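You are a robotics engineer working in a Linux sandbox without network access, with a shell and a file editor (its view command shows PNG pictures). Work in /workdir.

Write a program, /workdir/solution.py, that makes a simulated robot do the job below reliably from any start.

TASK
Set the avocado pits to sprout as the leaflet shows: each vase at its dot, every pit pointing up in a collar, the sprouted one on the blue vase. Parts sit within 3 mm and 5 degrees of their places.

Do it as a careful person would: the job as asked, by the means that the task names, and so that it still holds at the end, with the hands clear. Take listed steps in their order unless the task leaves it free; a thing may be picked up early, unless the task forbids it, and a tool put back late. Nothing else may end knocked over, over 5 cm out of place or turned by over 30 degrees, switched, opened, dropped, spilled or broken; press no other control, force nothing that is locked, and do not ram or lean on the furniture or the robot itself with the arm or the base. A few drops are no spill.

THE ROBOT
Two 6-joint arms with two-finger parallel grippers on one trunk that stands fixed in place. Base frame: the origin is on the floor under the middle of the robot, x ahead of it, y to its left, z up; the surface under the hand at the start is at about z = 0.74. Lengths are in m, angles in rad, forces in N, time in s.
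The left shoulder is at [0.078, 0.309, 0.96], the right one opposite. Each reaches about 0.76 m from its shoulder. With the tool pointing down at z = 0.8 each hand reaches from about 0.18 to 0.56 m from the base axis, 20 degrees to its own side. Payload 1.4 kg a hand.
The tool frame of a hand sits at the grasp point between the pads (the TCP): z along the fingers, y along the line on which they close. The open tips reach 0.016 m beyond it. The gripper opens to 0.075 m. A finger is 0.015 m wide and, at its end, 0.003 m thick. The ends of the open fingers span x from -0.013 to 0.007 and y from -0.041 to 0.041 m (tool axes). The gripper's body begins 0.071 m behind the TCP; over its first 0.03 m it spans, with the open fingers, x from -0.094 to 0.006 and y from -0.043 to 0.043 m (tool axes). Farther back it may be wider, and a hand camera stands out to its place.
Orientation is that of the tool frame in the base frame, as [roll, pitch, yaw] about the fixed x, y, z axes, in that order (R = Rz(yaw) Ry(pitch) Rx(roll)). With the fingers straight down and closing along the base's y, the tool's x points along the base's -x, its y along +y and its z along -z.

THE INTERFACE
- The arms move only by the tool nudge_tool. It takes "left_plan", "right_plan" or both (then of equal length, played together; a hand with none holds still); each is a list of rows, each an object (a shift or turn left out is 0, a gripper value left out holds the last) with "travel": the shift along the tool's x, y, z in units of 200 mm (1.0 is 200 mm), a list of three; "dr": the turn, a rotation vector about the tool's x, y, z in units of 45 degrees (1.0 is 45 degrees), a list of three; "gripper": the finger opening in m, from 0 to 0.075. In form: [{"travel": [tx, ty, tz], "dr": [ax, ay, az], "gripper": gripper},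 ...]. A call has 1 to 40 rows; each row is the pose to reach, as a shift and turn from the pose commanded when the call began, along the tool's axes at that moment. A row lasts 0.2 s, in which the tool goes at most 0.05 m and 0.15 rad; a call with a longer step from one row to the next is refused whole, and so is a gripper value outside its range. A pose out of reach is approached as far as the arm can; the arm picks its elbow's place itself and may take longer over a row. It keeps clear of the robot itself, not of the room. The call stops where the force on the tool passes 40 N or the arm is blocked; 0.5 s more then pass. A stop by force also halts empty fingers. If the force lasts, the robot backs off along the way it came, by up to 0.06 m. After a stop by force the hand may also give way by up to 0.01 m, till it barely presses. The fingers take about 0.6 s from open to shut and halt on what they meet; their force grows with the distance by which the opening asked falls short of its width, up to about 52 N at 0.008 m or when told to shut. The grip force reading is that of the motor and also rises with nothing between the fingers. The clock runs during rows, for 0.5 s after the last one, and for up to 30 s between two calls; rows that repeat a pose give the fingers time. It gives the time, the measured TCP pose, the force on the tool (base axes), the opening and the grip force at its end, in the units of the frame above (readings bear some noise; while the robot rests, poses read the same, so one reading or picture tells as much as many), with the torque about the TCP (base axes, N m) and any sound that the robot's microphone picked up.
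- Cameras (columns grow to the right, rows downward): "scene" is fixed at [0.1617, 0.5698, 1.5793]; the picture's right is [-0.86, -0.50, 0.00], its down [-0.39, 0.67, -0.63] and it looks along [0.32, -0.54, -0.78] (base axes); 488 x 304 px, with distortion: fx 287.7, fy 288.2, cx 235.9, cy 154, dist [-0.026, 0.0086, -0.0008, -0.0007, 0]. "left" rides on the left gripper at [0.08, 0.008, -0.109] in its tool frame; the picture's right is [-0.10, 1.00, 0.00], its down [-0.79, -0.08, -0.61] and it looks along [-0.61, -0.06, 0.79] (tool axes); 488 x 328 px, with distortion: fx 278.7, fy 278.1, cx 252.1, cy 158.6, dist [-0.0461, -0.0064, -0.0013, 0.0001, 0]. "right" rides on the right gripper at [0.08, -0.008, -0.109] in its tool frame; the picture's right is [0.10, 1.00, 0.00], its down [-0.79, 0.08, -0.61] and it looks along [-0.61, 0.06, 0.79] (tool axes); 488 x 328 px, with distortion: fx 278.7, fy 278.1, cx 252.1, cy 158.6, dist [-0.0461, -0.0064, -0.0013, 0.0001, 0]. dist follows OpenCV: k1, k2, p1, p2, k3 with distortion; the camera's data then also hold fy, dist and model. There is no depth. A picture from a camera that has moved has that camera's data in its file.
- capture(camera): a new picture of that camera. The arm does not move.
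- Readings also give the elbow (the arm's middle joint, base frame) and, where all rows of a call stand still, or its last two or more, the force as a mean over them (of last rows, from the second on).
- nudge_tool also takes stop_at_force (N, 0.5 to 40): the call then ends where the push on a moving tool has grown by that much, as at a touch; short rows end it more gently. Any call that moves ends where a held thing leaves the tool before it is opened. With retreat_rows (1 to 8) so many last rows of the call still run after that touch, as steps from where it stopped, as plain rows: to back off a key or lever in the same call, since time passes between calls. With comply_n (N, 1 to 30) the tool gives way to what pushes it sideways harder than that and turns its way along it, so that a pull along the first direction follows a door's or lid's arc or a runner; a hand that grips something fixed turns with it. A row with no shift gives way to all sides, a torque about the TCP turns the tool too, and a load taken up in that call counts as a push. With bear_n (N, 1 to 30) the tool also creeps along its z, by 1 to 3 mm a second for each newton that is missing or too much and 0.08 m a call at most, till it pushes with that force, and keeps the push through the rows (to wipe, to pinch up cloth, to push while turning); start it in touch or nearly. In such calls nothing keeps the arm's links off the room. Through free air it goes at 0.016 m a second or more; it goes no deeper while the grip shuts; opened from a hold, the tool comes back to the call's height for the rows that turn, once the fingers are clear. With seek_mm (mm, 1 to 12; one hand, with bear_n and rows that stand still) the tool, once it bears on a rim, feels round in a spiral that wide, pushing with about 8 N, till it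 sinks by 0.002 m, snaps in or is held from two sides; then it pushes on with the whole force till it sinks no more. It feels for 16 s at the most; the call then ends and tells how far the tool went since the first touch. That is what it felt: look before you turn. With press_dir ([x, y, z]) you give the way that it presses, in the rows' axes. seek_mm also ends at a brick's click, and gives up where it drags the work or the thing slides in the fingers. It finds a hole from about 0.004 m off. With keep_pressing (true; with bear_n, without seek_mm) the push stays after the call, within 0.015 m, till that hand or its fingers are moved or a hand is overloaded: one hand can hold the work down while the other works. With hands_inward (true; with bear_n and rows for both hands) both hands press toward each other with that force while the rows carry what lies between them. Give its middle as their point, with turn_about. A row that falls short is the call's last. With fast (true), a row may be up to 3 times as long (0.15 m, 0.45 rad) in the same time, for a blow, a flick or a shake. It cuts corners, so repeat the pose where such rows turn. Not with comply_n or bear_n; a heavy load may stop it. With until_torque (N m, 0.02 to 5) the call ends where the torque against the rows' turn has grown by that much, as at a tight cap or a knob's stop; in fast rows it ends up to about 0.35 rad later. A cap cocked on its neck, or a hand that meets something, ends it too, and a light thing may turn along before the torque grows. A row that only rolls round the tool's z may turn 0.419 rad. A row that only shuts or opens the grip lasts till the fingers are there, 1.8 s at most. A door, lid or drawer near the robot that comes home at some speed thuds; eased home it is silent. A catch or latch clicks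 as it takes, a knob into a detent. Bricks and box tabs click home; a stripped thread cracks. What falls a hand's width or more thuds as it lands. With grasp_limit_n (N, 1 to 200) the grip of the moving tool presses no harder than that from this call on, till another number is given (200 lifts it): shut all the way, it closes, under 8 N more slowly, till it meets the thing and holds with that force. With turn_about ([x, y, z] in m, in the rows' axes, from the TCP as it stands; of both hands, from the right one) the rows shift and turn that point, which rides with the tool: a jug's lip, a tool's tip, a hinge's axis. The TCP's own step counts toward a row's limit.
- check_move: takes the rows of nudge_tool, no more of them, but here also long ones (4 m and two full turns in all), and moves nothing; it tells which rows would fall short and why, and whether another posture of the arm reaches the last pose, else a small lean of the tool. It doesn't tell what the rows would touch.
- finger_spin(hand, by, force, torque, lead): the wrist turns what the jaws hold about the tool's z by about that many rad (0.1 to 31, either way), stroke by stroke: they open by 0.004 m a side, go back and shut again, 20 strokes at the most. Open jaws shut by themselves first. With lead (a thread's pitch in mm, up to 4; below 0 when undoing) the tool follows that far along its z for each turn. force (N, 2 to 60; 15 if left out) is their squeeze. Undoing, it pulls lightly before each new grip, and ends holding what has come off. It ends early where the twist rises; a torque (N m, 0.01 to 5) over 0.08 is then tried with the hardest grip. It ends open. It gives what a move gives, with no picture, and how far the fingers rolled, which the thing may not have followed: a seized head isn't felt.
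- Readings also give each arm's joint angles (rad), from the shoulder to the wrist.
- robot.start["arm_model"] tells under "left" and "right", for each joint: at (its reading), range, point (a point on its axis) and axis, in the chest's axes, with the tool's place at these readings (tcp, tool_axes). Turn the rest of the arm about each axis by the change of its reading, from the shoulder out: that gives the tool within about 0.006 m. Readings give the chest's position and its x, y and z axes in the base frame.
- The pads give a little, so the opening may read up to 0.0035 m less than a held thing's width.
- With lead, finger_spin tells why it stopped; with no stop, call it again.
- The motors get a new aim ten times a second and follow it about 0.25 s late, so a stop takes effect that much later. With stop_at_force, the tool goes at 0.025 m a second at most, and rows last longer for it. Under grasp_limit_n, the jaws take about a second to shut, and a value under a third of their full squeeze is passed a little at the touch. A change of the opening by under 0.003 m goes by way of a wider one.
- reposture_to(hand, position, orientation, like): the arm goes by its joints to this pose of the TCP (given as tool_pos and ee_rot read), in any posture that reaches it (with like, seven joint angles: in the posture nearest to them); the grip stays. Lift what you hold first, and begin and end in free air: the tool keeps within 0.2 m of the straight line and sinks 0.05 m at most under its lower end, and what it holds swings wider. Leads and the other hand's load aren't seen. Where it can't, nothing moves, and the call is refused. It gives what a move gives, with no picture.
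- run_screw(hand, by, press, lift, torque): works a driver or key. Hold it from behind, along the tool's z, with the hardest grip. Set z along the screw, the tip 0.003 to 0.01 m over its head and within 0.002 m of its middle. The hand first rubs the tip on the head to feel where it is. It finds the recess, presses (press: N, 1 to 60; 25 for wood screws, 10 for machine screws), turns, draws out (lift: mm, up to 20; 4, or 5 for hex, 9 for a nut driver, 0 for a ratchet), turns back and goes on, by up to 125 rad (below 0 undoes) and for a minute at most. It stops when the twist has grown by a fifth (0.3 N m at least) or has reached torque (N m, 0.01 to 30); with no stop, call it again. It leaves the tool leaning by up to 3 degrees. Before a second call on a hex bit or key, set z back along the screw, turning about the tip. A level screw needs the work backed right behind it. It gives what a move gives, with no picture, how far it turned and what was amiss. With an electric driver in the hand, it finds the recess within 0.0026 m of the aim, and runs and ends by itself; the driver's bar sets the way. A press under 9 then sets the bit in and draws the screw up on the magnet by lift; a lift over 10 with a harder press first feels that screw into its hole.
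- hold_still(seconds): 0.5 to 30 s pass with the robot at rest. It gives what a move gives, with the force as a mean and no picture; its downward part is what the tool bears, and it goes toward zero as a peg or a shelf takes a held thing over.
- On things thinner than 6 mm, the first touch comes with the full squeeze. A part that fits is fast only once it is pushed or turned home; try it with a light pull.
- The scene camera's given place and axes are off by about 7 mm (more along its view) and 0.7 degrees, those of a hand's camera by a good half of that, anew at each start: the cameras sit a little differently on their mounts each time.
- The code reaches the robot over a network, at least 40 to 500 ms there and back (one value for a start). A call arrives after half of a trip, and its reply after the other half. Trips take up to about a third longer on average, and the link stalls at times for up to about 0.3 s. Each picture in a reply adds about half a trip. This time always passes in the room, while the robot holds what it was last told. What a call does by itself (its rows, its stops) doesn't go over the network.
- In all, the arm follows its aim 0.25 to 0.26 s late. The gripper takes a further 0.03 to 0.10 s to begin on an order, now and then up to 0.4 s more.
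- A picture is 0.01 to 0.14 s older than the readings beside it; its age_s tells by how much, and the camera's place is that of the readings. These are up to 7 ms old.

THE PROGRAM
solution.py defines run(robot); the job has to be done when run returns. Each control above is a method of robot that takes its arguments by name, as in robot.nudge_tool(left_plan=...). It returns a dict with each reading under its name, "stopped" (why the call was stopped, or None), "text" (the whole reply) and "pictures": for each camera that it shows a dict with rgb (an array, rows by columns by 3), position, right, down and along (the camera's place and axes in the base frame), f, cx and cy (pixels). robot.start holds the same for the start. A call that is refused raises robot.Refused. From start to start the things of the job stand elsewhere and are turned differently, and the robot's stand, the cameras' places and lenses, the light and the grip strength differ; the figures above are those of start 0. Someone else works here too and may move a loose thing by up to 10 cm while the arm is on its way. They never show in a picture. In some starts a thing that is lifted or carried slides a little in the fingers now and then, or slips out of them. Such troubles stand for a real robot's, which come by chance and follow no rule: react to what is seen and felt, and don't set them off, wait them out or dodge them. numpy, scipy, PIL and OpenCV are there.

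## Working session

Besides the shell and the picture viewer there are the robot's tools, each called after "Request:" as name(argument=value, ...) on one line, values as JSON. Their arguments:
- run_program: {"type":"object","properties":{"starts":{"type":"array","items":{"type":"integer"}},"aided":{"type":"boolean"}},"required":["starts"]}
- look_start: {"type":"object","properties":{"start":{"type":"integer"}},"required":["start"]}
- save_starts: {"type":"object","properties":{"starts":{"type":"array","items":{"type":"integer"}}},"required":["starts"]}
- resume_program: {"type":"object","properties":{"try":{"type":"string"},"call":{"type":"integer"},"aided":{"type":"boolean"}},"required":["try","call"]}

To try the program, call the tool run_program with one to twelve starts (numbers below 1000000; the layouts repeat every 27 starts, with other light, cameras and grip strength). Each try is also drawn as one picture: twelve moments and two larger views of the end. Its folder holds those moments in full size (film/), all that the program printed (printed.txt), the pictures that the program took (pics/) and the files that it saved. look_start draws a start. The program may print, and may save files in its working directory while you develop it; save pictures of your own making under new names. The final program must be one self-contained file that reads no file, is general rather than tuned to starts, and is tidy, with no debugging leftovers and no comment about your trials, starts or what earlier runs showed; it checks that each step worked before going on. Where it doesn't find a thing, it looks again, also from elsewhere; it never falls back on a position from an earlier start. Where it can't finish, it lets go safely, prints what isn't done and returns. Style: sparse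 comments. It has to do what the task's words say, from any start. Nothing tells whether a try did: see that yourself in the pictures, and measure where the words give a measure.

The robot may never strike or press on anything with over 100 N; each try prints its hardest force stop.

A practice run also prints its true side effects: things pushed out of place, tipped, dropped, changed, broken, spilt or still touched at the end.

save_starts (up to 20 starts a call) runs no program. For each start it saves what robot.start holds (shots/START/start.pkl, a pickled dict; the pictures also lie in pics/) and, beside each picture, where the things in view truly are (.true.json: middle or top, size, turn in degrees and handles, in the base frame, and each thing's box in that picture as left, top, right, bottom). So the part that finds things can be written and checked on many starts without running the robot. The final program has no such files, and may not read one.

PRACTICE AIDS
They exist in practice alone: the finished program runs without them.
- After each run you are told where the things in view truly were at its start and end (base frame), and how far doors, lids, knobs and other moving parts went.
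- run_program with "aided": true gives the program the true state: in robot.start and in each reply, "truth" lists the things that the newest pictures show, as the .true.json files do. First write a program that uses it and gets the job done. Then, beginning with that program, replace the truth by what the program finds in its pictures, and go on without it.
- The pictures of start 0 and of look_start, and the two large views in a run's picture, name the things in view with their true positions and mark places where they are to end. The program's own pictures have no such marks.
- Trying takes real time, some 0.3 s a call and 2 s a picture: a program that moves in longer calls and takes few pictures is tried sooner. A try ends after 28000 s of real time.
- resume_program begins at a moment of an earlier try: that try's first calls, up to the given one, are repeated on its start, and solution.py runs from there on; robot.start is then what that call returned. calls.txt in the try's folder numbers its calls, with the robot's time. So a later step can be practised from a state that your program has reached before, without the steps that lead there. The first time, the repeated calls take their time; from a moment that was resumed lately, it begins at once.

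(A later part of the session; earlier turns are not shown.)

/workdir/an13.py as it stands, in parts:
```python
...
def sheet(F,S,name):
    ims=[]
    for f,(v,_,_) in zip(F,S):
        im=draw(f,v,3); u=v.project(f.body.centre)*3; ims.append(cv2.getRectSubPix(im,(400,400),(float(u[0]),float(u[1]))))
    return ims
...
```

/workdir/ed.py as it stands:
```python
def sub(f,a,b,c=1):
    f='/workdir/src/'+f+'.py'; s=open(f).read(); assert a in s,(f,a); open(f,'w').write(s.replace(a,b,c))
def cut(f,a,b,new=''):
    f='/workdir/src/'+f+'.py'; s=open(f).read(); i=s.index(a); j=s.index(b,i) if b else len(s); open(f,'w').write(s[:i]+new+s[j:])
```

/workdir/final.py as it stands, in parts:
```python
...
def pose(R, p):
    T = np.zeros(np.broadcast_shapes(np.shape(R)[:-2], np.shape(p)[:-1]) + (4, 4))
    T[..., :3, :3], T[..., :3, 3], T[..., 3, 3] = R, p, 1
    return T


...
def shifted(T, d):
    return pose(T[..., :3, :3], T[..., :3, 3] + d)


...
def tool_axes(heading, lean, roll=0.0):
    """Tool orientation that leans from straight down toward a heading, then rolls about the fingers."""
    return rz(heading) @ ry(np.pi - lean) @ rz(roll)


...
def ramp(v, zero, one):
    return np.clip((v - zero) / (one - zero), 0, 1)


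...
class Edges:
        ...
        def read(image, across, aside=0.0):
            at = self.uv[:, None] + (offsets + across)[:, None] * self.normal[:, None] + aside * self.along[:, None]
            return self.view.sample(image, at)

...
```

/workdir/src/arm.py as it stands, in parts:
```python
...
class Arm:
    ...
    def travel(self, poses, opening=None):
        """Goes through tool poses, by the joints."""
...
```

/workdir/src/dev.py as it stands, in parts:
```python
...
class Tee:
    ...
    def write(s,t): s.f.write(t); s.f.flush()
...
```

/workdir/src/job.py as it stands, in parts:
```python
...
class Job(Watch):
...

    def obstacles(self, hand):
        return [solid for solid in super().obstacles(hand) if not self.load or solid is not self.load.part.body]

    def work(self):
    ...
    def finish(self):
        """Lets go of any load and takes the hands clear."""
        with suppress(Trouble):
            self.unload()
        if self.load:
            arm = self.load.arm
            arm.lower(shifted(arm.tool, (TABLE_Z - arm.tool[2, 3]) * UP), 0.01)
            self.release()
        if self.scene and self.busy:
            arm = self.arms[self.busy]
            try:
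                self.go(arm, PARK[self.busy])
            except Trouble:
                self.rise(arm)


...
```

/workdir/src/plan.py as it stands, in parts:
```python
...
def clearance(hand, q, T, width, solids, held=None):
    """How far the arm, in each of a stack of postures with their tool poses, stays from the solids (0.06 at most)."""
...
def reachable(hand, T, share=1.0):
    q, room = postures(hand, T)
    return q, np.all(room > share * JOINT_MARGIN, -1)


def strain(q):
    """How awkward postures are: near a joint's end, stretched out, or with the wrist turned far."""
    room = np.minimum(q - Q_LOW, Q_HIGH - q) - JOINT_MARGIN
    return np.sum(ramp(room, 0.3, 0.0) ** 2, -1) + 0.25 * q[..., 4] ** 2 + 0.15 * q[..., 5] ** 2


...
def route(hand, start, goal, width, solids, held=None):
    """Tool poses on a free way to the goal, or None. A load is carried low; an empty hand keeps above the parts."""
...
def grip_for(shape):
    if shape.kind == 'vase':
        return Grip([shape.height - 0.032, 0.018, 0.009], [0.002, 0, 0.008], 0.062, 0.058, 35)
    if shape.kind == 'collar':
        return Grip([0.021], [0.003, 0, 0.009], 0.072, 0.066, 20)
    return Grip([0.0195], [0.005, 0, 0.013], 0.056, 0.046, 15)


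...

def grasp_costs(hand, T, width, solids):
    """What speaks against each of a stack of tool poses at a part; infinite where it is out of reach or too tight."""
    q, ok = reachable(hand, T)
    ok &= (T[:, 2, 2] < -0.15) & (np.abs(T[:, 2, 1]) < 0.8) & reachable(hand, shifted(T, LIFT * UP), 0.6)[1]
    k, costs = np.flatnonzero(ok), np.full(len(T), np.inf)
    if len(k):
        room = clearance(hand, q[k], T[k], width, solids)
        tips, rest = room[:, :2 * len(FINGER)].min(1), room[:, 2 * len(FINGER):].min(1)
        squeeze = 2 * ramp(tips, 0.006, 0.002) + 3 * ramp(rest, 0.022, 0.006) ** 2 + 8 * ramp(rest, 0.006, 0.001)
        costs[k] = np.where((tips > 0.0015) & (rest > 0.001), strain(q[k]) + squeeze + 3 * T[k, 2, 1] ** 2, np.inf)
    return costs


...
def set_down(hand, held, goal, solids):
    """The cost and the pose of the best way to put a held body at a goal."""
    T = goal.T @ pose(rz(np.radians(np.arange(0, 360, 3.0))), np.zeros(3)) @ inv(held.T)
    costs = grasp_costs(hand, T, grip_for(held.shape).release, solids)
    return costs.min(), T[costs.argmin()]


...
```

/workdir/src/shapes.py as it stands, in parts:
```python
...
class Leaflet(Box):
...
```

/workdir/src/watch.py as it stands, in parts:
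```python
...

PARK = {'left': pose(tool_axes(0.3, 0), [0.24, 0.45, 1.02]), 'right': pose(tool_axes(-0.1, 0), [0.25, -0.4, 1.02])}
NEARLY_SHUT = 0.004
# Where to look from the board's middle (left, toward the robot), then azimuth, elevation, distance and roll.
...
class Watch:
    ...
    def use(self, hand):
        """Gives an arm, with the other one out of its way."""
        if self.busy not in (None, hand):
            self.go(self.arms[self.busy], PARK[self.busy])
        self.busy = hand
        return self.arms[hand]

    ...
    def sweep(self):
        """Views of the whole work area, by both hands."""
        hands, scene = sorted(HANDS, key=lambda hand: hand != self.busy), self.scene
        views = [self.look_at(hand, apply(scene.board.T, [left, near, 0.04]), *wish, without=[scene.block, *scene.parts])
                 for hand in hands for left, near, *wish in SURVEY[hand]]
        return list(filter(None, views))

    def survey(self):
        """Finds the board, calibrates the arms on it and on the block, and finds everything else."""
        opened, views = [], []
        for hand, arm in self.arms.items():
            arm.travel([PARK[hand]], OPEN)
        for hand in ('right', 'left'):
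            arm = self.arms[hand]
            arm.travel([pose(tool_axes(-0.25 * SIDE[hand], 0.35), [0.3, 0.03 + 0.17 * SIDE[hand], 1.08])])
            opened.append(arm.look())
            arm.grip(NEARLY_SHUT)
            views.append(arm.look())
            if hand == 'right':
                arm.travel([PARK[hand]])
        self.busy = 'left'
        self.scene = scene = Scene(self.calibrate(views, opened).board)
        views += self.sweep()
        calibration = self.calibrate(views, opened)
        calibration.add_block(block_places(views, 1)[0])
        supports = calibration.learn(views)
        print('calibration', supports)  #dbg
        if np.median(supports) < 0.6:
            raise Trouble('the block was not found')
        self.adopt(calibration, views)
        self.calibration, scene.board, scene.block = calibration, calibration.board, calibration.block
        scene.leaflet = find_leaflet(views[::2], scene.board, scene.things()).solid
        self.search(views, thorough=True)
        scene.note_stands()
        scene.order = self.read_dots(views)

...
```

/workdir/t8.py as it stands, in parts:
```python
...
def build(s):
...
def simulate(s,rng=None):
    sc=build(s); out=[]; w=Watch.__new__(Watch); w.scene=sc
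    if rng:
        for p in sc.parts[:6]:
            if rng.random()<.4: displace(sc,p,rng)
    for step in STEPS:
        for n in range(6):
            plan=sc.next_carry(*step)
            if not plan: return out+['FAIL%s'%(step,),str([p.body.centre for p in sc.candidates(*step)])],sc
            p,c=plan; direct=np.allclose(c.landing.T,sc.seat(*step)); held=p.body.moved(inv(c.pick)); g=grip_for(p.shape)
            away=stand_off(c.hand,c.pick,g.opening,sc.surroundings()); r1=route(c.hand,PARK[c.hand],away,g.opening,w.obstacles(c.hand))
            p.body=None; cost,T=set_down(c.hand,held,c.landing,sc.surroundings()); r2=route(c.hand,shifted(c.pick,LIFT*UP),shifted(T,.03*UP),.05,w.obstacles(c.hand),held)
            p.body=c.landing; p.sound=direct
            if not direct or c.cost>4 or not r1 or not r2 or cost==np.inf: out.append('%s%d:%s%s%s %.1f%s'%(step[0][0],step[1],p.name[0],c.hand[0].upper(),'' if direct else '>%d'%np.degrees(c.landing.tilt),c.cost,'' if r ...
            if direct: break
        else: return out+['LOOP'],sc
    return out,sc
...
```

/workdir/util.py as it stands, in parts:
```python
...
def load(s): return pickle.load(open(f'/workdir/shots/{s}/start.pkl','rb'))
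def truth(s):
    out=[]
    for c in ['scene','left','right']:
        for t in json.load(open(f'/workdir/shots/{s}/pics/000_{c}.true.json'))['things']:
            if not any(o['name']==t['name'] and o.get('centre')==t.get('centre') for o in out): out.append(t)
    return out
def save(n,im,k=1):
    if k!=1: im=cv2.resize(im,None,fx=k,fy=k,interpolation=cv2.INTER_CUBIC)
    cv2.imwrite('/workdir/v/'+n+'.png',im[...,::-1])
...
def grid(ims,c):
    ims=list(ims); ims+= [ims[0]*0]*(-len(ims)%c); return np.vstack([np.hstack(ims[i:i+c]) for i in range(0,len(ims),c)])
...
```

```bash
cd /workdir; export OMP_NUM_THREADS=1 OPENBLAS_NUM_THREADS=1; python - <<'E'
from ed import *
sub('plan','''def grasp_costs(hand, T, width, solids):
    """What speaks against each of a stack of tool poses at a part; infinite where it is out of reach or too tight."""
    q, ok = reachable(hand, T)
    ok &= (T[:, 2, 2] < -0.15) & (np.abs(T[:, 2, 1]) < 0.8) & reachable(hand, shifted(T, LIFT * UP), 0.6)[1]''','''def grasp_costs(hand, T, width, solids, margin=1.0):
    """What speaks against each of a stack of tool poses at a part; infinite where it is out of reach or too tight."""
    q, ok = reachable(hand, T, margin)
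    ok &= (T[:, 2, 2] < -0.15 * margin) & (np.abs(T[:, 2, 1]) < 0.8) & reachable(hand, shifted(T, LIFT * UP), 0.7 * margin)[1]''')
sub('plan',"costs = grasp_costs(hand, T, grip_for(held.shape).release, solids)","costs = grasp_costs(hand, T, grip_for(held.shape).release, solids, 0.6)")
sub('plan',"return np.sum(ramp(room, 0.3, 0.0) ** 2, -1)","return np.sum(ramp(room, 0.3, 0.0) ** 2 + ramp(room, 0.0, -0.05), -1)")
s=open('t8.py').read()
s=s.replace("    pools=","    l=get('leaflet') or ({7:[.814,.068,-90],15:[.809,.015,-92],24:[.802,-.015,-86]}.get(s) and [dict(centre={7:[.814,.068],15:[.809,.015],24:[.802,-.015]}[s],yaw={7:-90,15:-92,24:-86}[s])])\n    l=[t for t in l or [] if 'sprouter' in t.get('name','sprouter')]\n    if l: a=np.radians(l[0]['yaw']%180); sc.leaflet=Leaflet.at([l[0]['centre'][0]-.097*np.sin(a),l[0]['centre'][1]+.097*np.cos(a),a])\n    pools=")
open('t8.py','w').write(s)
E
python t8.py 0 5 15 24 21; cat > t9.py <<'E'
from t7 import *
import t8,plan
def rt(hand,a,b,w,solids,held=None):
    r=plan.route(hand,a,b,w,solids,held)
    if r is None:
        for T in (a,b):
            S=shifted(T,np.array([0, 0.03, 0.06, 0.09, 0.12, 0.16, 0.22])[:,None]*UP); q,ok=reachable(hand,S,.5); c=clearance(hand,q,S,w,solids,held); print(hand,T[:3,3],T[:3,2],q[0],ok,c.min(1)*1e3,c.argmin(1)-2*len(FINGER)-len(PALM))
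    return r
t8.route=rt
for s in (15,21): print(simulate(s)[0])
E
python t9.py
```

```text
    route 0.018 4
5 b1:cL 3.0 NOROUTE11 4s
    route 0.018 4
15 b0:bL>90 2.4 8s
24 b0:bL>90 12.5 9s
    route 0.018 4
21 b1:cR 1.8 NOROUTE01 | b2:sR 1.5 NOROUTE01 6s
    route 0.018 4
['b0:bL>90 2.4']
right [ 0.25 -0.4   1.02] [ 0. -0. -1.] [-0.42 -0.05  1.72  1.48 -0.   -0.32] [ True False False False False False False] [-49.08 -49.08 -49.08 -49.08 -49.08 -49.08 -49.08] [-103 -103 -103 -103 -103 -103 -103]
right [0.33 0.01 0.84] [ 0.23  0.21 -0.95] [ 0.97  0.35  2.06  0.42  0.07 -1.93] [ True  True  True  True  True  True  True] [36.91 49.66 60.   60.   60.   60.   60.  ] [ -48  -48 -236 -236 -236 -236 -236]
    route 0.018 4
right [ 0.25 -0.4   1.02] [ 0. -0. -1.] [-0.42 -0.05  1.72  1.48 -0.   -0.32] [ True False False False False False False] [-41.12 -41.12 -41.12 -41.12 -41.12 -41.12 -41.12] [-103 -103 -103 -103 -103 -103 -103]
right [ 0.55 -0.08  0.84] [ 0.77  0.28 -0.57] [ 0.44  0.62  1.88 -0.32  0.07  0.05] [ True  True  True  True  True  True  True] [38.96 41.69 60.   60.   60.   60.   60.  ] [-236 -236 -236 -236 -236 -236 -236]
['b1:cR 1.8 NOROUTE01', 'b2:sR 1.5 NOROUTE01']
```

```bash
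cd /workdir; export OMP_NUM_THREADS=1 OPENBLAS_NUM_THREADS=1; cat > t9.py <<'E'
from t7 import *
for s in range(27):
    sc=build(s); st=load(s); print(s,sc.board.centre[:2],np.array(st['right_tool_pos']),np.array(st['left_tool_pos']),sc.block.centre[:2],[t['name'] for t in truth(s) if not any(w in t['name'] for w in ('vase','collar','pit','board','sprouter'))])
save('a',grid([load(s)['pictures'][c]['rgb'][:304] for s in (21,0) for c in ('scene','right','left')],3),1.3)
E
python t9.py | cut -c1-190
```

```text
0 [ 0.57 -0.05] [ 0.33 -0.22  0.98] [0.27 0.44 0.98] [ 0.66 -0.01] ['red tape gun', 'brown carton right bottom flap', 'brown carton right wall', 'brown carton back bottom flap']
1 [0.51 0.06] [ 0.31 -0.12  0.98] [0.3  0.14 1.01] [0.54 0.06] []
2 [0.52 0.04] [ 0.28 -0.44  0.98] [0.3  0.15 0.98] [0.56 0.12] []
3 [0.53 0.05] [ 0.28 -0.44  0.98] [0.28 0.18 1.03] [0.59 0.08] []
4 [0.53 0.05] [ 0.27 -0.46  0.98] [0.26 0.47 0.98] [0.62 0.04] ['red tape gun']
5 [ 0.57 -0.05] [ 0.24 -0.48  0.98] [0.32 0.1  0.98] [ 0.6  -0.05] []
6 [0.53 0.04] [ 0.32 -0.11  0.98] [0.24 0.48 0.98] [0.56 0.04] ['red tape gun']
7 [0.53 0.  ] [ 0.27 -0.46  1.  ] [0.31 0.12 0.98] [0.55 0.03] []
8 [0.53 0.1 ] [ 0.29 -0.41  1.02] [0.36 0.22 0.98] [0.58 0.16] []
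9 [0.51 0.  ] [ 0.25 -0.48  0.98] [0.32 0.1  0.98] [ 0.57 -0.03] []
10 [0.53 0.05] [ 0.27 -0.45  1.02] [0.3  0.14 0.98] [0.62 0.1 ] []
11 [0.51 0.04] [ 0.29 -0.43  0.98] [0.34 0.2  0.98] [0.54 0.12] []
12 [0.53 0.05] [ 0.28 -0.43  1.  ] [0.23 0.49 1.03] [0.58 0.12] ['red tape gun']
13 [0.58 0.  ] [ 0.26 -0.47  0.98] [0.26 0.46 0.98] [ 0.63 -0.  ] ['red tape gun']
14 [0.53 0.  ] [ 0.26 -0.47  0.98] [0.27 0.46 0.98] [ 0.56 -0.02] ['red tape gun', 'brown carton right wall', 'brown carton right bottom flap']
15 [0.53 0.05] [ 0.27 -0.45  0.98] [0.25 0.47 0.98] [0.56 0.05] ['red tape gun']
16 [0.51 0.01] [ 0.26 -0.47  0.98] [0.3  0.15 0.98] [ 0.55 -0.01] []
17 [0.53 0.05] [ 0.28 -0.44  0.98] [0.24 0.48 0.98] [0.56 0.05] ['red tape gun']
18 [0.53 0.05] [ 0.27 -0.45  0.98] [0.25 0.48 1.01] [0.56 0.05] ['red tape gun']
19 [0.52 0.05] [ 0.28 -0.43  0.98] [0.23 0.49 0.98] [0.59 0.09] ['red tape gun']
20 [0.53 0.05] [ 0.28 -0.43  0.98] [0.23 0.49 1.02] [0.62 0.1 ] ['red tape gun']
21 [0.53 0.15] [ 0.27 -0.03  0.98] [0.31 0.25 0.98] [0.56 0.15] []
22 [0.53 0.05] [ 0.28 -0.44  0.98] [0.24 0.48 1.03] [0.61 0.05] ['red tape gun']
23 [0.52 0.1 ] [ 0.29 -0.42  0.98] [0.23 0.5  0.98] [0.55 0.1 ] ['red tape gun']
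24 [0.53 0.  ] [ 0.28 -0.45  0.98] [0.31 0.13 0.98] [0.53 0.1 ] []
25 [0.53 0.  ] [ 0.31 -0.12  0.98] [0.3  0.15 1.01] [0.58 0.06] []
26 [0.53 0.05] [ 0.31 -0.13  1.  ] [0.34 0.21 0.98] [0.56 0.05] []
```

View /workdir/v/a.png

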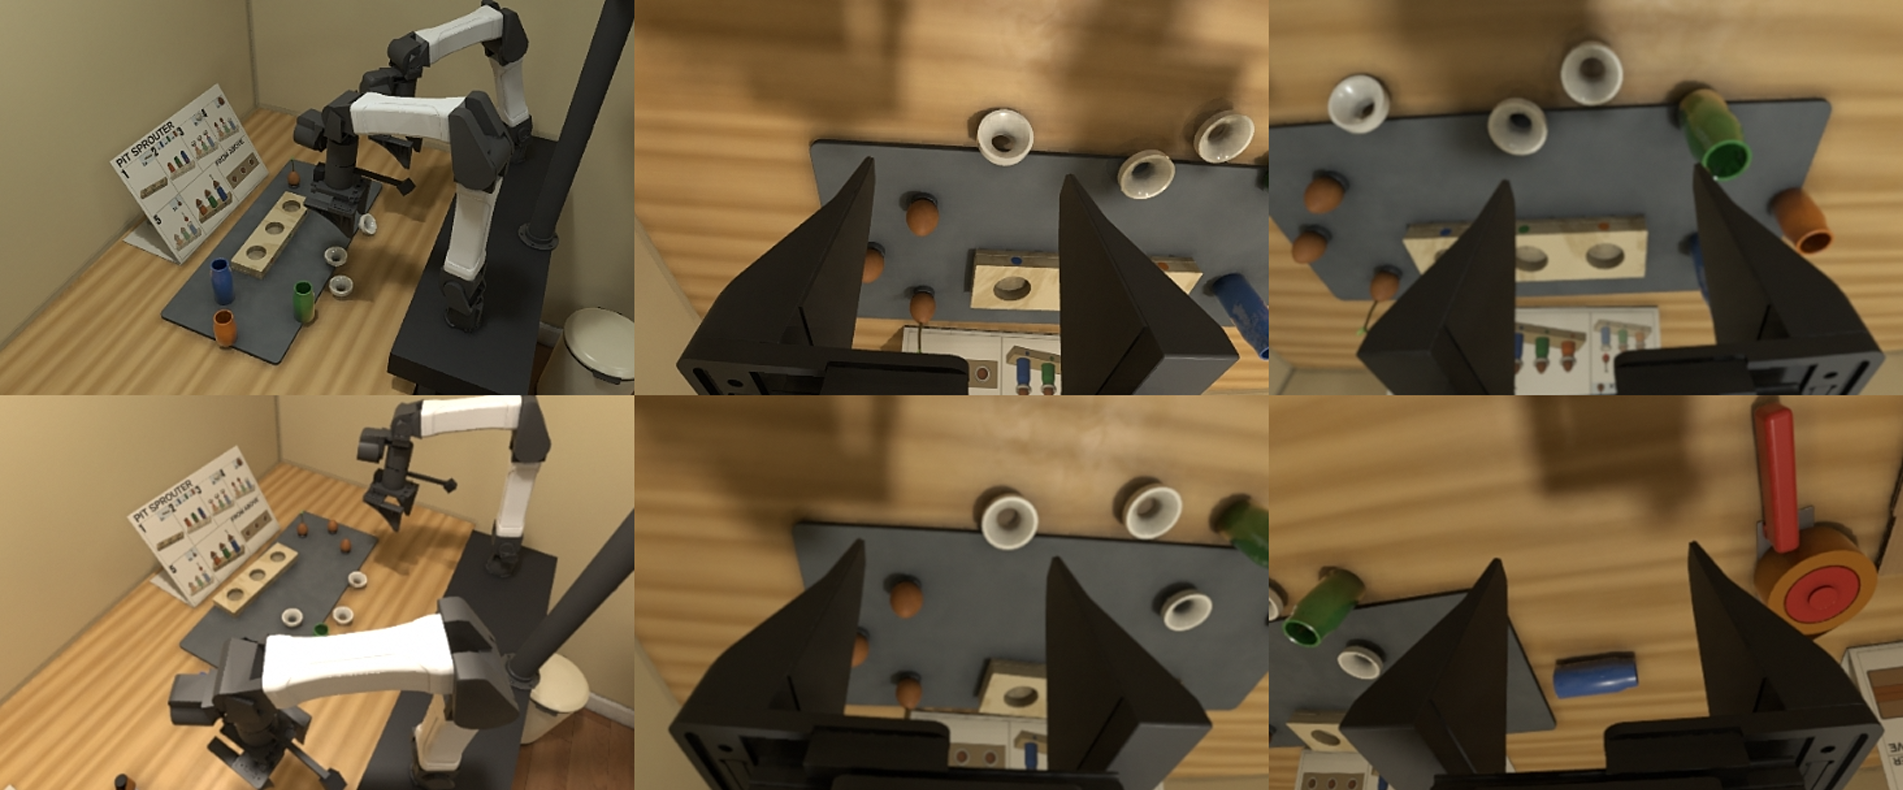

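```bash
cd /workdir; export OMP_NUM_THREADS=1 OPENBLAS_NUM_THREADS=1; python - <<'E'
from ed import *
cut('watch',"PARK = {","NEARLY_SHUT")
sub('watch','''    def obstacles(self, hand):
        other = 'right' if hand == 'left' else 'left'
        return self.scene.obstacles() + [Box(shifted(PARK[other], 0.16 * UP), [0.26, 0.18, 0.38]),''','''    def park(self, hand):
        """Where a hand waits: to its own side, the right one short of the wall."""
        if hand == 'left':
            return pose(tool_axes(0.3, 0), [0.24, 0.45, 1.02])
        return pose(tool_axes(0, 0), [0.25, max(self.scene.board.centre[1] - 0.47, -0.42) if self.scene else -0.3, 1.02])

    def obstacles(self, hand):
        other = 'right' if hand == 'left' else 'left'
        return self.scene.obstacles() + [Box(shifted(self.park(other), 0.16 * UP), [0.26, 0.18, 0.38]),''')
sub('watch',"self.go(self.arms[self.busy], PARK[self.busy])","self.go(self.arms[self.busy], self.park(self.busy))")
sub('watch',"PARK[hand]","self.park(hand)",5)
sub('watch',"        views += self.sweep()\n","        self.arms['right'].travel([self.park('right')])\n        views += self.sweep()\n")
sub('job',"PARK[self.busy]","self.park(self.busy)")
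s=open('t8.py').read().replace('PARK[c.hand]','w.park(c.hand)'); open('t8.py','w').write(s)
E
cat > t9.py <<'E'
from t7 import *
import t8,plan
def sd(hand,held,goal,solids):
    r=plan.set_down(hand,held,goal,solids)
    if r[0]==np.inf:
        T = goal.T @ pose(rz(np.radians(np.arange(0, 360, 3.0))), np.zeros(3)) @ inv(held.T)
        q,ok=reachable(hand,T,.6); print(ok.sum(),T[0,2,:3],reachable(hand,shifted(T,LIFT*UP),.42)[1].sum()); c=clearance(hand,q[ok],T[ok],.066,solids); print(c.min(1)*1e3,c.argmin(1))
    return r
t8.set_down=sd
for s in (5,21): print(simulate(s)[0])
E
python t9.py
```

```text
    route 0.018 4
12 [-0.85  0.   -0.53] 0
[13.61 13.61 13.61 13.61 13.61 13.61 13.61 13.61 13.61 13.61 13.61 13.61] [1 1 1 1 1 1 1 1 1 1 1 1]
['b1:cL 3.0 NOROUTE11']
    route 0.018 4
[]
```

```bash
cd /workdir; export OMP_NUM_THREADS=1 OPENBLAS_NUM_THREADS=1; python - <<'E'
from ed import *
sub('plan','''    ok &= (T[:, 2, 2] < -0.15 * margin) & (np.abs(T[:, 2, 1]) < 0.8) & reachable(hand, shifted(T, LIFT * UP), 0.7 * margin)[1]
''','''    ok &= (T[:, 2, 2] < -0.15 * margin) & (np.abs(T[:, 2, 1]) < 0.8)
    ok &= reachable(hand, shifted(T, margin * LIFT * UP), 0.9 * margin)[1]
''')
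E
python t8.py 0 5 0 13 10 20; rm -rf runs/00[1-6]* runs/00[89]* runs/01[0-7]_start*/pics
```

```text
    route 0.018 4
    route 0.02 5
5  4s
0 b0:bL>90 0.4 | b2:sR>0 0.2 7s
13  2s
    route 0.02 5
10  4s
20 g0:gL>90 0.2 7s
```

Request:
run_program(starts=[24,3,0,21], aided=true)

```text
start 24: the program ran to its end; ended at 839 s after 456 calls; force stops 0; side effects: none; picture: runs/019_start24/film.png
truly, at the start (base frame, m): stone vase block middle [0.533, 0.102, 0.767], turned 88.0 degrees; orange sprouting vase middle [0.513, 0.324, 0.787], turned 39.0 degrees; white pit collar middle [0.404, 0.113, 0.765], turned 31.0 degrees; plain avocado pit middle [0.445, -0.21, 0.781], turned -90.0 degrees; green sprouting vase middle [0.441, 0.224, 0.797], turned -19.0 degrees; white pit collar middle [0.435, 0.0, 0.765], turned -90.0 degrees; plain avocado pit middle [0.525, -0.275, 0.781], turned -90.0 degrees; blue sprouting vase middle [0.765, 0.235, 0.764], turned -91.0 degrees; white pit collar middle [0.359, -0.021, 0.758], turned -90.0 degrees; sprouted avocado pit middle [0.606, -0.21, 0.801], turned -90.0 degrees; short slate board middle [0.525, 0.0, 0.751], turned -90.0 degrees
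truly, at the end (base frame, m): stone vase block middle [0.533, 0.102, 0.767], turned 88.0 degrees; orange sprouting vase middle [0.529, 0.007, 0.799], turned 10.0 degrees; white pit collar middle [0.535, 0.101, 0.857], turned 40.0 degrees; plain avocado pit middle [0.529, 0.007, 0.858], turned -69.0 degrees; green sprouting vase middle [0.534, 0.102, 0.809], turned -22.0 degrees; white pit collar middle [0.529, 0.007, 0.837], turned -81.0 degrees; plain avocado pit middle [0.535, 0.101, 0.878], turned -64.0 degrees; blue sprouting vase middle [0.536, 0.196, 0.819], turned -86.0 degrees; white pit collar middle [0.536, 0.196, 0.877], turned -90.0 degrees; sprouted avocado pit middle [0.536, 0.195, 0.919], turned -87.0 degrees; red tape gun middle [0.374, 0.669, 0.769], turned 10.0 degrees
truly, parts that move: brown carton right wall turns from 90 (shut) to 0 (open) degrees: 2 at the start, 2 to 2 on the way, 2 at the end; brown carton right bottom flap turns from 90 (shut) to 0 (open) degrees: -0 at the start, -0 to -0 on the way, -0 at the end; brown carton back top flap turns from 90 (shut) to 0 (open) degrees: 0 at the start, 0 to 0 on the way, 0 at the end; brown carton back wall turns from 90 (shut) to 0 (open) degrees: 178 at the start, 178 to 178 on the way, 178 at the end; brown carton back bottom flap turns from 90 (shut) to 0 (open) degrees: 0 at the start, 0 to 0 on the way, 0 at the end
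cpu 46 pics 145 done 111111111 trouble 4 [233]    track sprout [(87, 0.81, 0.74, 0.8)] [-0.05  0.15

start 3: the program ran to its end; ended at 976 s after 627 calls; force stops 0; side effects: none; picture: runs/019_start3/film.png
truly, at the start (base frame, m): stone vase block middle [0.591, 0.084, 0.767], turned -101.0 degrees; orange sprouting vase middle [0.482, 0.449, 0.764], turned 7.0 degrees; white pit collar middle [0.384, 0.161, 0.765], turned 50.0 degrees; plain avocado pit middle [0.445, -0.16, 0.781], turned -90.0 degrees; green sprouting vase middle [0.501, 0.312, 0.797], turned 55.0 degrees; white pit collar middle [0.471, 0.043, 0.765], turned 169.0 degrees; plain avocado pit middle [0.525, -0.225, 0.781], turned -90.0 degrees; blue sprouting vase middle [0.757, 0.346, 0.764], turned -91.0 degrees; white pit collar middle [0.437, -0.078, 0.765], turned -143.0 degrees; sprouted avocado pit middle [0.606, -0.16, 0.801], turned -90.0 degrees; short slate board middle [0.525, 0.05, 0.751], turned -90.0 degrees
truly, at the end (base frame, m): stone vase block middle [0.591, 0.084, 0.767], turned -101.0 degrees; orange sprouting vase middle [0.61, 0.176, 0.799], turned -173.0 degrees; white pit collar middle [0.575, -0.009, 0.877], turned 20.0 degrees; plain avocado pit middle [0.61, 0.176, 0.858], turned -95.0 degrees; green sprouting vase middle [0.592, 0.084, 0.809], turned 33.0 degrees; white pit collar middle [0.611, 0.176, 0.837], turned -173.0 degrees; plain avocado pit middle [0.445, -0.16, 0.781], turned -88.0 degrees; blue sprouting vase middle [0.574, -0.01, 0.819], turned -162.0 degrees; white pit collar middle [0.592, 0.085, 0.857], turned -116.0 degrees; sprouted avocado pit middle [0.606, -0.16, 0.801], turned -91.0 degrees; red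 tape gun middle [0.374, 0.719, 0.769], turned 10.0 degrees
truly, parts that move: brown carton right wall turns from 90 (shut) to 0 (open) degrees: 2 at the start, 2 to 2 on the way, 2 at the end
cpu 44 pics 174 done 111111100 trouble 1 watch.Trouble: a part could not be seated

start 0: the program ran to its end; ended at 750 s after 414 calls; force stops 0; side effects: none; picture: runs/019_start0/film.png
truly, at the start (base frame, m): stone vase block middle [0.664, -0.008, 0.767], turned 84.0 degrees; orange sprouting vase middle [0.512, 0.235, 0.787], turned 92.0 degrees; white pit collar middle [0.497, 0.07, 0.765], turned -23.0 degrees; plain avocado pit middle [0.496, -0.256, 0.781], turned -90.0 degrees; green sprouting vase middle [0.391, 0.1, 0.785], turned 157.0 degrees; white pit collar middle [0.384, -0.015, 0.753], turned -131.0 degrees; plain avocado pit middle [0.576, -0.321, 0.781], turned -90.0 degrees; blue sprouting vase middle [0.583, 0.376, 0.764], turned -178.0 degrees; white pit collar middle [0.406, -0.156, 0.754], turned -19.0 degrees; sprouted avocado pit middle [0.656, -0.256, 0.801], turned -90.0 degrees; red tape gun middle [0.424, 0.619, 0.769], turned 10.0 degrees; short slate board middle [0.574, -0.046, 0.751], turned -90.0 degrees; brown carton right bottom flap middle [0.265, 0.79, 0.744], turned to -0.0 degrees (shut 90.0, open 0.0); brown carton right wall middle [0.35, 0.79, 0.744], turned to 2.0 degrees (shut 90.0, open 0.0); brown carton back bottom flap middle [0.261, 0.825, 0.751], turned to 0.0 degrees (shut 90.0, open 0.0)
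truly, at the end (base frame, m): stone vase block middle [0.664, -0.008, 0.767], turned 84.0 degrees; orange sprouting vase middle [0.654, -0.102, 0.799], turned 69.0 degrees; white pit collar middle [0.653, -0.101, 0.837], turned -45.0 degrees; plain avocado pit middle [0.654, -0.1, 0.858], turned -99.0 degrees; green sprouting vase middle [0.663, -0.007, 0.809], turned 133.0 degrees; white pit collar middle [0.665, -0.007, 0.857], turned -145.0 degrees; plain avocado pit middle [0.588, -0.006, 0.768], turned 145.0 degrees; blue sprouting vase middle [0.675, 0.086, 0.819], turned 19.0 degrees; white pit collar middle [0.676, 0.086, 0.877], turned -27.0 degrees; sprouted avocado pit middle [0.656, -0.256, 0.801], turned -91.0 degrees; red tape gun middle [0.424, 0.619, 0.769], turned 10.0 degrees
truly, parts that move: brown carton right bottom flap turns from 90 (shut) to 0 (open) degrees: -0 at the start, -0 to -0 on the way, -0 at the end; brown carton right wall turns from 90 (shut) to 0 (open) degrees: 2 at the start, 2 to 2 on the way, 2 at the end; brown carton back bottom flap turns from 90 (shut) to 0 (open) degrees: 0 at the start, 0 to 0 on the way, 0 at the end
cpu 47 pics 122 done 111111000 trouble 8 watch.Trouble: a part could not be seated

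start 21: the program ran to its end; ended at 1103 s after 652 calls; force stops 0; side effects: none; picture: runs/019_start21/film.png
truly, at the start (base frame, m): stone vase block middle [0.555, 0.15, 0.767], turned -90.0 degrees; orange sprouting vase middle [0.503, 0.469, 0.787], turned -64.0 degrees; white pit collar middle [0.336, 0.24, 0.753], turned 89.0 degrees; plain avocado pit middle [0.445, -0.06, 0.781], turned -90.0 degrees; green sprouting vase middle [0.381, 0.345, 0.797], turned 105.0 degrees; white pit collar middle [0.379, 0.168, 0.765], turned -2.0 degrees; plain avocado pit middle [0.525, -0.125, 0.781], turned -90.0 degrees; blue sprouting vase middle [0.565, 0.377, 0.807], turned -25.0 degrees; white pit collar middle [0.357, 0.019, 0.759], turned -24.0 degrees; sprouted avocado pit middle [0.606, -0.06, 0.801], turned -90.0 degrees; short slate board middle [0.525, 0.15, 0.751], turned -90.0 degrees
truly, at the end (base frame, m): stone vase block middle [0.555, 0.15, 0.767], turned -90.0 degrees; orange sprouting vase middle [0.554, 0.245, 0.799], turned -92.0 degrees; white pit collar middle [0.555, 0.151, 0.857], turned 61.0 degrees; plain avocado pit middle [0.556, 0.245, 0.858], turned -56.0 degrees; green sprouting vase middle [0.554, 0.151, 0.809], turned 79.0 degrees; white pit collar middle [0.556, 0.245, 0.837], turned 27.0 degrees; plain avocado pit middle [0.555, 0.151, 0.878], turned -71.0 degrees; blue sprouting vase middle [0.554, 0.056, 0.819], turned -61.0 degrees; white pit collar middle [0.554, 0.057, 0.877], turned -141.0 degrees; sprouted avocado pit middle [0.554, 0.056, 0.919], turned -89.0 degrees
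cpu 73 pics 208 done 111111111 trouble 4 [354]  check True [ 0.67 -2.8  57.23] [-1.32  1.15 -2.78] [(
```

```bash
cd /workdir; cat > brief.sh <<'E'
#!/bin/bash
for d in "$@"; do echo "== $d"; grep -E "^ ?\(|check False|STOP|TROUBLE|search|Error|Trouble|block" runs/$d/full.txt | sed -E "s/, \('[a-z]+', \[[^]]*\], [0-9]+\)\]$/]/; s/ +/ /g; s/; the commanded pose is now the measured one//; s/ cost / /; s/direct //; s/stopped in //" | tr -d "'" | cut -c1-130; done
E
./brief.sh 019_start24 019_start3 019_start0 019_start21
```

```text
== 019_start24
 (orange, 0) orange left 0.3 h 0.037 lean 40 t 63
 (green, 0) green left 0.3 h 0.057 lean 40 t 118
[12] STOP row 12 (left hand): the held thing left the tool [-3. 0.2 -0.2] 0.0114 
 TROUBLE the left arm found no free way
 (green, 0) green left 0.3 h 0.057 lean 40 t 194
[48] TROUBLE no way was found to take the part
[76] TROUBLE no way was found to take the part
 (blue, 0) blue left 15.7 h 0.009 lean 45 stopover t 350
 (blue, 0) blue left 0.7 h 0.077 lean 19 t 397
 (orange, 1) collar left 0.1 h 0.021 lean 25 t 441
 (green, 1) collar left 0.1 h 0.021 lean 25 t 481
 (blue, 1) collar left 0.3 h 0.021 lean 52 t 520
 (orange, 2) pit left 1.3 h 0.019 lean 40 t 558
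 (green, 2) pit right 1.4 h 0.019 lean 55 t 608
 (blue, 2) sprout right 2.1 h 0.019 lean 60 t 676
[177] TROUBLE the seat is not where it was
 (blue, 2) sprout left 1.5 h 0.019 lean 56 t 771
== 019_start3
 (orange, 0) orange left 1.5 h 0.037 lean 29 t 61
 (green, 0) green left 0.3 h 0.057 lean 40 t 130
 (blue, 0) blue left 2.2 h 0.018 lean 47 stopover t 168
 (blue, 0) blue left 0.8 h 0.077 lean 25 t 213
 (orange, 1) collar left 0.1 h 0.021 lean 25 t 262
 (green, 1) collar left 0.1 h 0.021 lean 40 t 301
 (blue, 1) collar right 0.1 h 0.021 lean 40 t 336
 (orange, 2) pit left 1.3 h 0.019 lean 35 t 380
 (orange, 2) pit left 1.3 h 0.019 lean 30 t 420
[91] check False [ 2.09 2.44 57.21] [-0.58 -1.4 0.57] [(plain, [0.61, 0.176, 0.858], 3)]
 (orange, 2) pit left 2.7 h 0.019 lean 32 t 464
 (green, 2) pit right 1.4 h 0.019 lean 55 t 509
[114] TROUBLE the seat is not where it was
 (green, 2) pit left 1.3 h 0.019 lean 32 t 622
[155] check False [ 2.04 -2.32 57.22] [-0.54 0.96 0.79] [(plain, [0.593, 0.082, 0.878], 3)]
 (green, 2) pit left 2.3 h 0.019 lean 32 t 679
 (green, 2) pit left 1.3 h 0.019 lean 41 t 716
[172] check False [-6.66 2.22 56.87] [ 2.4 -0.23 0.88] [(plain, [0.592, 0.083, 0.878], 7)]
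 (green, 2) pit left 2.3 h 0.019 lean 47 t 761
[184] check False [-3.74 1.39 57.16] [1.7 0.83 1.06] [(plain, [0.592, 0.084, 0.878], 4)]
 (green, 2) pit left 2.0 h 0.019 lean 44 t 804
[196] check False [-6.44 0.87 56.93] [1.64 1.5 0.71] [(plain, [0.591, 0.085, 0.878], 7)]
 (green, 2) pit left 2.1 h 0.019 lean 36 t 846
[208] check False [-3.46 1.92 57.16] [ 2.02 -0.4 0.65] [(plain, [0.593, 0.083, 0.878], 5)]
 (green, 2) pit left 2.3 h 0.019 lean 44 t 889
[220] check False [-3.83 1.11 57.16] [2.08 1.52 0.82] [(plain, [0.593, 0.084, 0.878], 4)]
 (green, 2) pit left 2.0 h 0.019 lean 39 t 931
 raise Trouble(a part could not be seated)
watch.Trouble: a part could not be seated
== 019_start0
 (orange, 0) orange left 0.8 h 0.037 lean 60 t 80
 (green, 0) green right 0.3 h 0.057 lean 50 t 144
[18] search [green] [0.31 0.14 0.76]
 (green, 0) green right 0.3 h 0.057 lean 50 t 193
 (blue, 0) blue left 0.4 h 0.077 lean 11 stopover t 250
 (blue, 0) blue left 1.1 h 0.077 lean 19 t 300
 (blue, 0) blue left 0.6 h 0.077 lean 25 t 303
 (orange, 1) collar right 0.1 h 0.021 lean 40 t 346
 (green, 1) collar right 1.7 h 0.021 lean 55 t 401
 (blue, 1) collar left 0.3 h 0.021 lean 50 t 445
 (orange, 2) pit right 1.3 h 0.019 lean 45 t 502
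[96] STOP row 10 (right hand): the held thing left the tool [0.9 0.2 0.6] 0.0242 
 TROUBLE the right arm found no free way
 (orange, 2) pit right 1.3 h 0.019 lean 45 t 584
[131] check False [ 7.05 1.71 56.84] [1.11 1.74 0.21] [(plain, [0.654, -0.101, 0.858], 8)]
 (orange, 2) pit right 2.4 h 0.019 lean 43 t 646
[143] check False [-2.86 -2.95 57.15] [ 3.82 3.7 -0.55] [(plain, [0.653, -0.101, 0.858], 4)]
 (orange, 2) pit right 2.9 h 0.019 lean 79 t 693
[154] TROUBLE the seat is not where it was
 TROUBLE there is no place to put the part down
 TROUBLE there is no place to put the part down
 TROUBLE there is no place to put the part down
 TROUBLE there is no place to put the part down
 TROUBLE there is no place to put the part down
 TROUBLE there is no place to put the part down
 raise Trouble(a part could not be seated)
watch.Trouble: a part could not be seated
== 019_start21
 (orange, 0) orange left 0.3 h 0.037 lean 40 t 100
 STOP row 7 (left hand): the held thing left the tool [-0.5 0.2 -0.9] 0.0063 
 TROUBLE the lift was stopped
 (orange, 0) orange left 0.3 h 0.037 lean 40 t 174
 (green, 0) green left 0.3 h 0.057 lean 35 t 228
 (blue, 0) blue left 0.3 h 0.077 lean 40 t 302
 (orange, 1) collar left 0.1 h 0.021 lean 25 t 342
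[101] TROUBLE the seat is not where it was
 (orange, 1) collar left 0.1 h 0.021 lean 25 t 441
[139] TROUBLE the seat is not where it was
 (orange, 1) collar left 0.1 h 0.021 lean 25 t 555
[181] TROUBLE the seat is not where it was
 (orange, 1) collar left 0.1 h 0.021 lean 25 t 657
 (green, 1) collar left 0.2 h 0.021 lean 25 t 693
 (blue, 1) collar right 1.6 h 0.021 lean 18 t 732
 (orange, 2) pit left 1.4 h 0.019 lean 25 t 781
 (green, 2) pit left 1.5 h 0.019 lean 40 t 835
 (blue, 2) sprout right 1.6 h 0.019 lean 55 t 883
[276] check False [-7.2 -5.23 56.6 ] [-0.73 2.12 0.73] [(sprouted, [0.55, 0.054, 0.918], 10)]
 (blue, 2) sprout right 2.1 h 0.019 lean 69 t 936
```

```bash
cd /workdir; cat > sheet.py <<'E'
import sys,glob,cv2,numpy as np
fs=[]
for a in sys.argv[1:]:
    if '_' in a: d=a
    else: fs.append(f'runs/{d}/fit{int(a):03d}.jpg')
ims=[cv2.imread(f) for f in fs]
c=2 if len(ims)<=4 else 3
k=.75 if c==2 else .6
ims=[cv2.resize(i,None,fx=k,fy=k,interpolation=cv2.INTER_AREA) for i in ims]
ims+=[ims[0]*0]*(-len(ims)%c)
cv2.imwrite('v/sheet.png',np.vstack([np.hstack(ims[i:i+c]) for i in range(0,len(ims),c)]))
E
python sheet.py 019_start24 177 019_start3 114 019_start0 154 019_start21 101; for s in 24 3 0 21; do grep -B3 "seat is not" runs/019_start$s/full.txt | grep under; done
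```

```text
[176]    under 158 0.09 [-0.58 -0.46 -0.   -2.15  1.41 -0.4 ]
[113]    under 116 0.33 [-0.13  0.84 -0.   -0.47  0.12 -1.35]
[153]    under 84 0.34 [ 0.63 -0.29 -0.   -0.23  1.26 -1.19]
[100]    under 91 0.34 [ 0.    0.01 -0.    0.54 -1.98  0.21]
[138]    under 90 0.31 [ 0.02 -0.02 -0.   -0.87 -1.59 -0.44]
[180]    under 36 0.24 [-0.   -0.    0.   -0.01 -0.9  -0.01]
```

View /workdir/v/sheet.png

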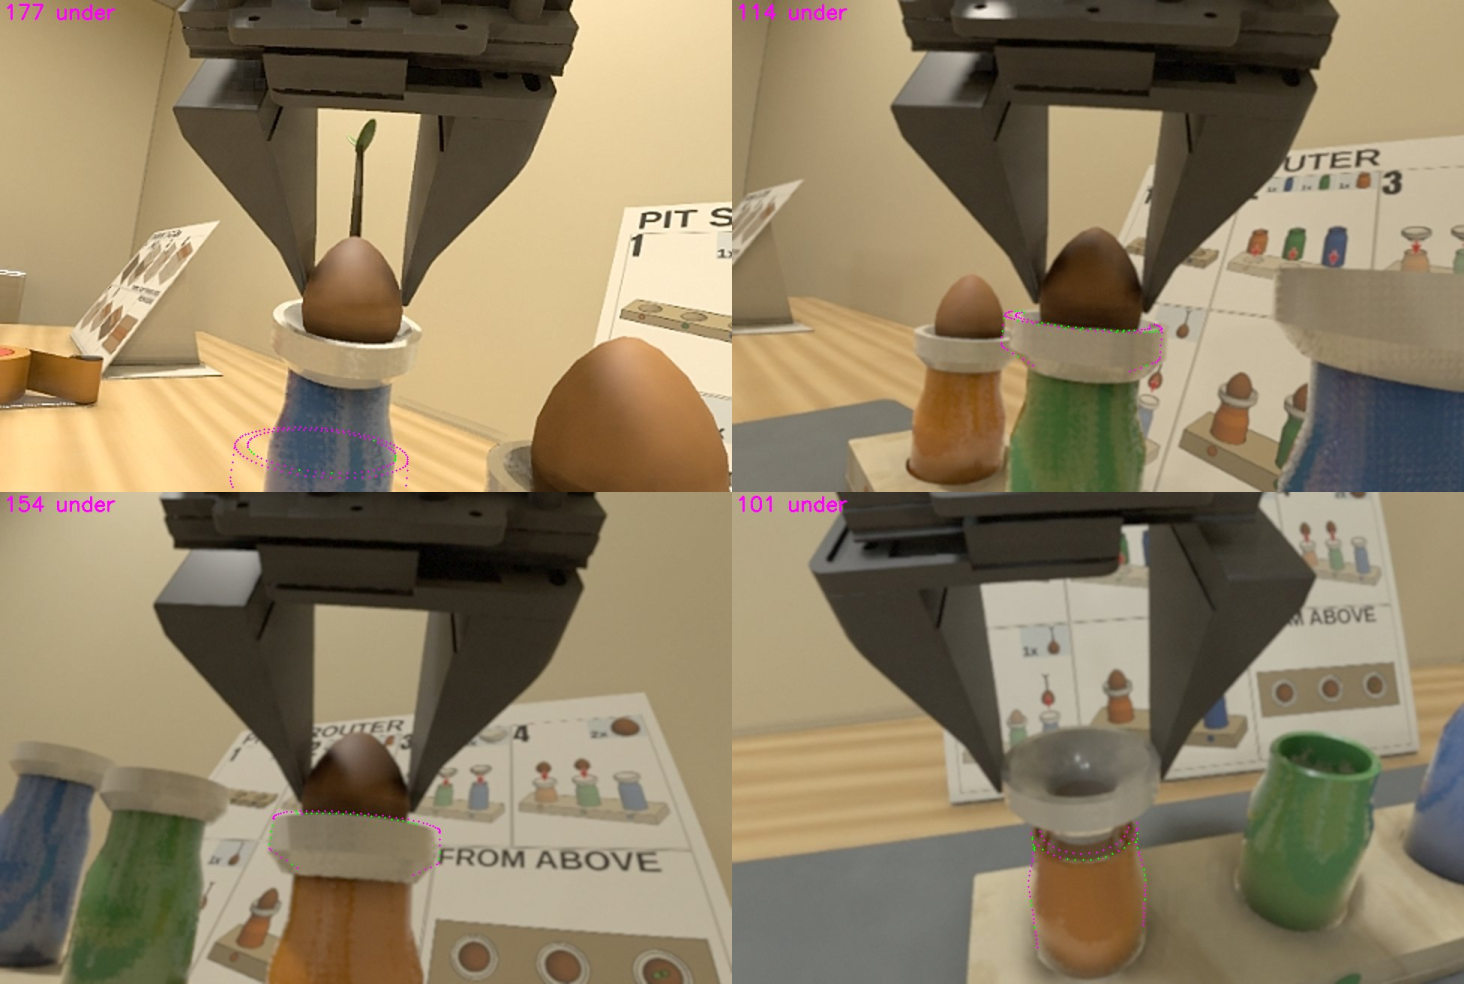

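```bash
cd /workdir; c() { sed -E "s/, \('[a-z]+', \[[^]]*\], [0-9]+\)\]$/]/; s/ +/ /g; s/, /,/g" | cut -c1-140; }; sed -n '/2) sprout right/,/TROUBLE/p' runs/019_start24/full.txt | c; sed -n '/t 716/,/t 804/p' runs/019_start3/full.txt | c
```

```text
 ('blue',2) sprout right cost 2.1 h 0.019 lean 60 direct t 676
 track sprout [(63,0.89,0.72,0.8),(64,0.86,0.71,0.5)] [ 0.16 -4.07 -1.82]
[173] track sprout [(87,0.95,0.6,0.9),(87,0.94,0.59,0.6)] [ 0.61 -0.26 1.27]
[174] at [-0.51 0.11 -0.35] [ 3.6 -0.4 -1.3]
 shut 0.0331 [ 0.01 -0.11 -0.09]
 in hand [(81,0.89,[-0.4,0.1,0.7,1.0,0.2,0.4]),(84,0.9,[-0.3,2.2,0.6,1.1,0.2,0.2])] 0.0331
[175] in hand [(84,0.46,[0.1,0.1,-0.0,2.3,0.6,1.7]),(87,0.62,[1.2,0.4,-1.8,3.8,0.4,0.4])] 0.0326
[176] under 158 0.09 [-0.58 -0.46 -0. -2.15 1.41 -0.4 ]
[177] TROUBLE the seat is not where it was
 ('green',2) pit left cost 1.3 h 0.019 lean 41 direct t 716
 track pit [(78,0.86,0.84,4.9),(78,0.8,0.8,0.8)] [-0.94 0.11 0.03]
[163] track pit [(92,0.89,0.73,2.2),(92,0.87,0.73,0.4)] [ 0.31 0.79 -0.36]
[164] at [-0.5 -1.28 0.41] [ 2.2 -2.9 -1.3]
 shut 0.0342 [1.3 0.02 0.87]
 in hand [(85,0.95,[0.1,-0.1,-0.1,-0.5,-0.1,0.0]),(85,0.95,[0.2,-1.5,-0.1,-0.4,-0.1,-0.1])] 0.0342
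[165] in hand [(85,0.91,[0.0,-0.2,-0.0,-0.5,-0.1,0.1]),(85,0.92,[0.2,-3.1,-0.2,-0.3,-0.1,-0.1])] 0.0342
[166] under 150 0.7 [-0.15 -0.03 0. 0.69 0.1 1.34]
[167] lower [-0.76 -0.82 5.62] [ 0.1 -0.3 0.3] lag 1.0
 lower [-0.37 -0.71 -2.29] [ 0.3 0.2 -0.1] lag -1.0
 in hand [(85,0.91,[-0.0,-0.1,0.0,-0.5,-0.1,0.1]),(85,0.91,[0.1,-1.8,-0.1,-0.4,-0.1,-0.1])] 0.0342
[168] under 140 0.66 [-0.1 0.22 0. 0.23 0.2 0.09]
[169] lower [ 0.95 -0.04 8.96] [-1.8 -0.2 -0.8] lag 0.5
 lower [0.52 0.14 2.68] [-1.1 0.3 0.7] lag 0.8
 lower [-0.99 -0.65 0.12] [-0.4 -0.8 0.3] lag 0.7
 in hand [(65,0.89,[0.1,-0.0,-0.1,-0.2,-0.1,-0.2]),(65,0.89,[0.2,-1.2,-0.2,-0.1,-0.0,-0.3])] 0.0342
[170] under 127 0.69 [ 0.05 0.35 0. -0.01 0.23 0.12]
[171] lower [-0.11 -0.41 1.21] [ 1.3 -0.8 0.5] lag -0.4
 lower [0.35 0.96 1.17] [-1.2 0.6 0.8] lag 0.7
 lower [ 0.36 -0.82 0.71] [-0.8 0.2 0.1] lag 1.5
 lower [ 0.29 -0.76 0.06] [-1.5 0.7 0. ] lag 2.0
 down [ 0.29 -0.76 0.06] [('plain',[0.591,0.082,0.882],4)]
 track pit [(158,0.85,0.76,7.0)] [-0.18 0.63 0.71]
[172] check False [-6.66 2.22 56.87] [ 2.4 -0.23 0.88] [('plain',[0.592,0.083,0.878],7)]

 ('green',2) pit left cost 2.3 h 0.019 lean 47 direct t 761
 track pit [(58,0.79,0.77,6.4)] [-0.59 0.34 0.6 ]
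[175] track pit [(74,0.94,0.57,5.9)] [ 0.3 -0.59 -0.23]
[176] at [-0.62 0.47 -0.18] [ 0.8 -0.7 -0.2]
 shut 0.0334 [0.38 0.03 0.59]
 in hand [(80,0.94,[-0.1,-0.1,0.1,0.3,0.1,0.9]),(81,0.94,[-0.0,-0.7,-0.0,0.2,0.1,1.1])] 0.0334
[177] in hand [(81,0.89,[0.0,-0.1,-0.0,0.3,0.1,1.0]),(81,0.9,[0.0,-0.3,-0.0,0.1,0.1,1.2])] 0.0334
[178] under 160 0.72 [0.1 0.16 0. 0.04 0.53 0.07]
[179] lower [-0.78 -1.06 6.37] [ 0. -0.7 0.5] lag 0.7
 lower [ 0.22 -1.02 0.72] [ 0.5 -0.4 0.8] lag 0.7
 lower [ 0.11 -0.15 -1.41] [-3.8 2.1 -0.6] lag -0.5
 in hand [(81,0.95,[0.0,-0.1,-0.0,0.4,0.2,0.9]),(81,0.95,[0.0,0.1,-0.0,0.2,0.1,1.2])] 0.0334
[180] under 135 0.64 [ 0.05 0.22 0. 0.05 0.11 -0.36]
[181] lower [-0.1 1.48 5.65] [ 2.3 -0.8 0.1] lag -2.0
 lower [-0.06 0.39 2.09] [1. 0.4 0.8] lag -0.1
 lower [ 0.03 0.12 -0.25] [-0.9 -0.4 0.3] lag -0.1
 in hand [(57,0.86,[0.1,-0.0,-0.0,0.6,0.2,0.7]),(58,0.85,[-0.0,0.4,0.0,0.4,0.2,0.9])] 0.0334
[182] under 128 0.73 [ 0.08 0.44 0. 0.37 0.41 -0.21]
[183] lower [0.23 0.31 2.37] [-0.8 -0.3 -0.1] lag 0.4
 lower [ 0.84 -0.47 1.22] [-0.1 0.1 0.7] lag 1.3
 lower [ 1.9 -1.04 0.95] [ 1.7 -0.6 2.2] lag 2.5
 lower [ 0.64 -0.68 0.73] [-1.7 1.5 0.3] lag 3.2
 down [ 0.64 -0.68 0.73] [('plain',[0.592,0.083,0.881],2)]
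 track pit [(165,0.85,0.77,4.0)] [0.25 1.37 1.01]
[184] check False [-3.74 1.39 57.16] [1.7 0.83 1.06] [('plain',[0.592,0.084,0.878],4)]

 ('green',2) pit left cost 2.0 h 0.019 lean 44 direct t 804
```

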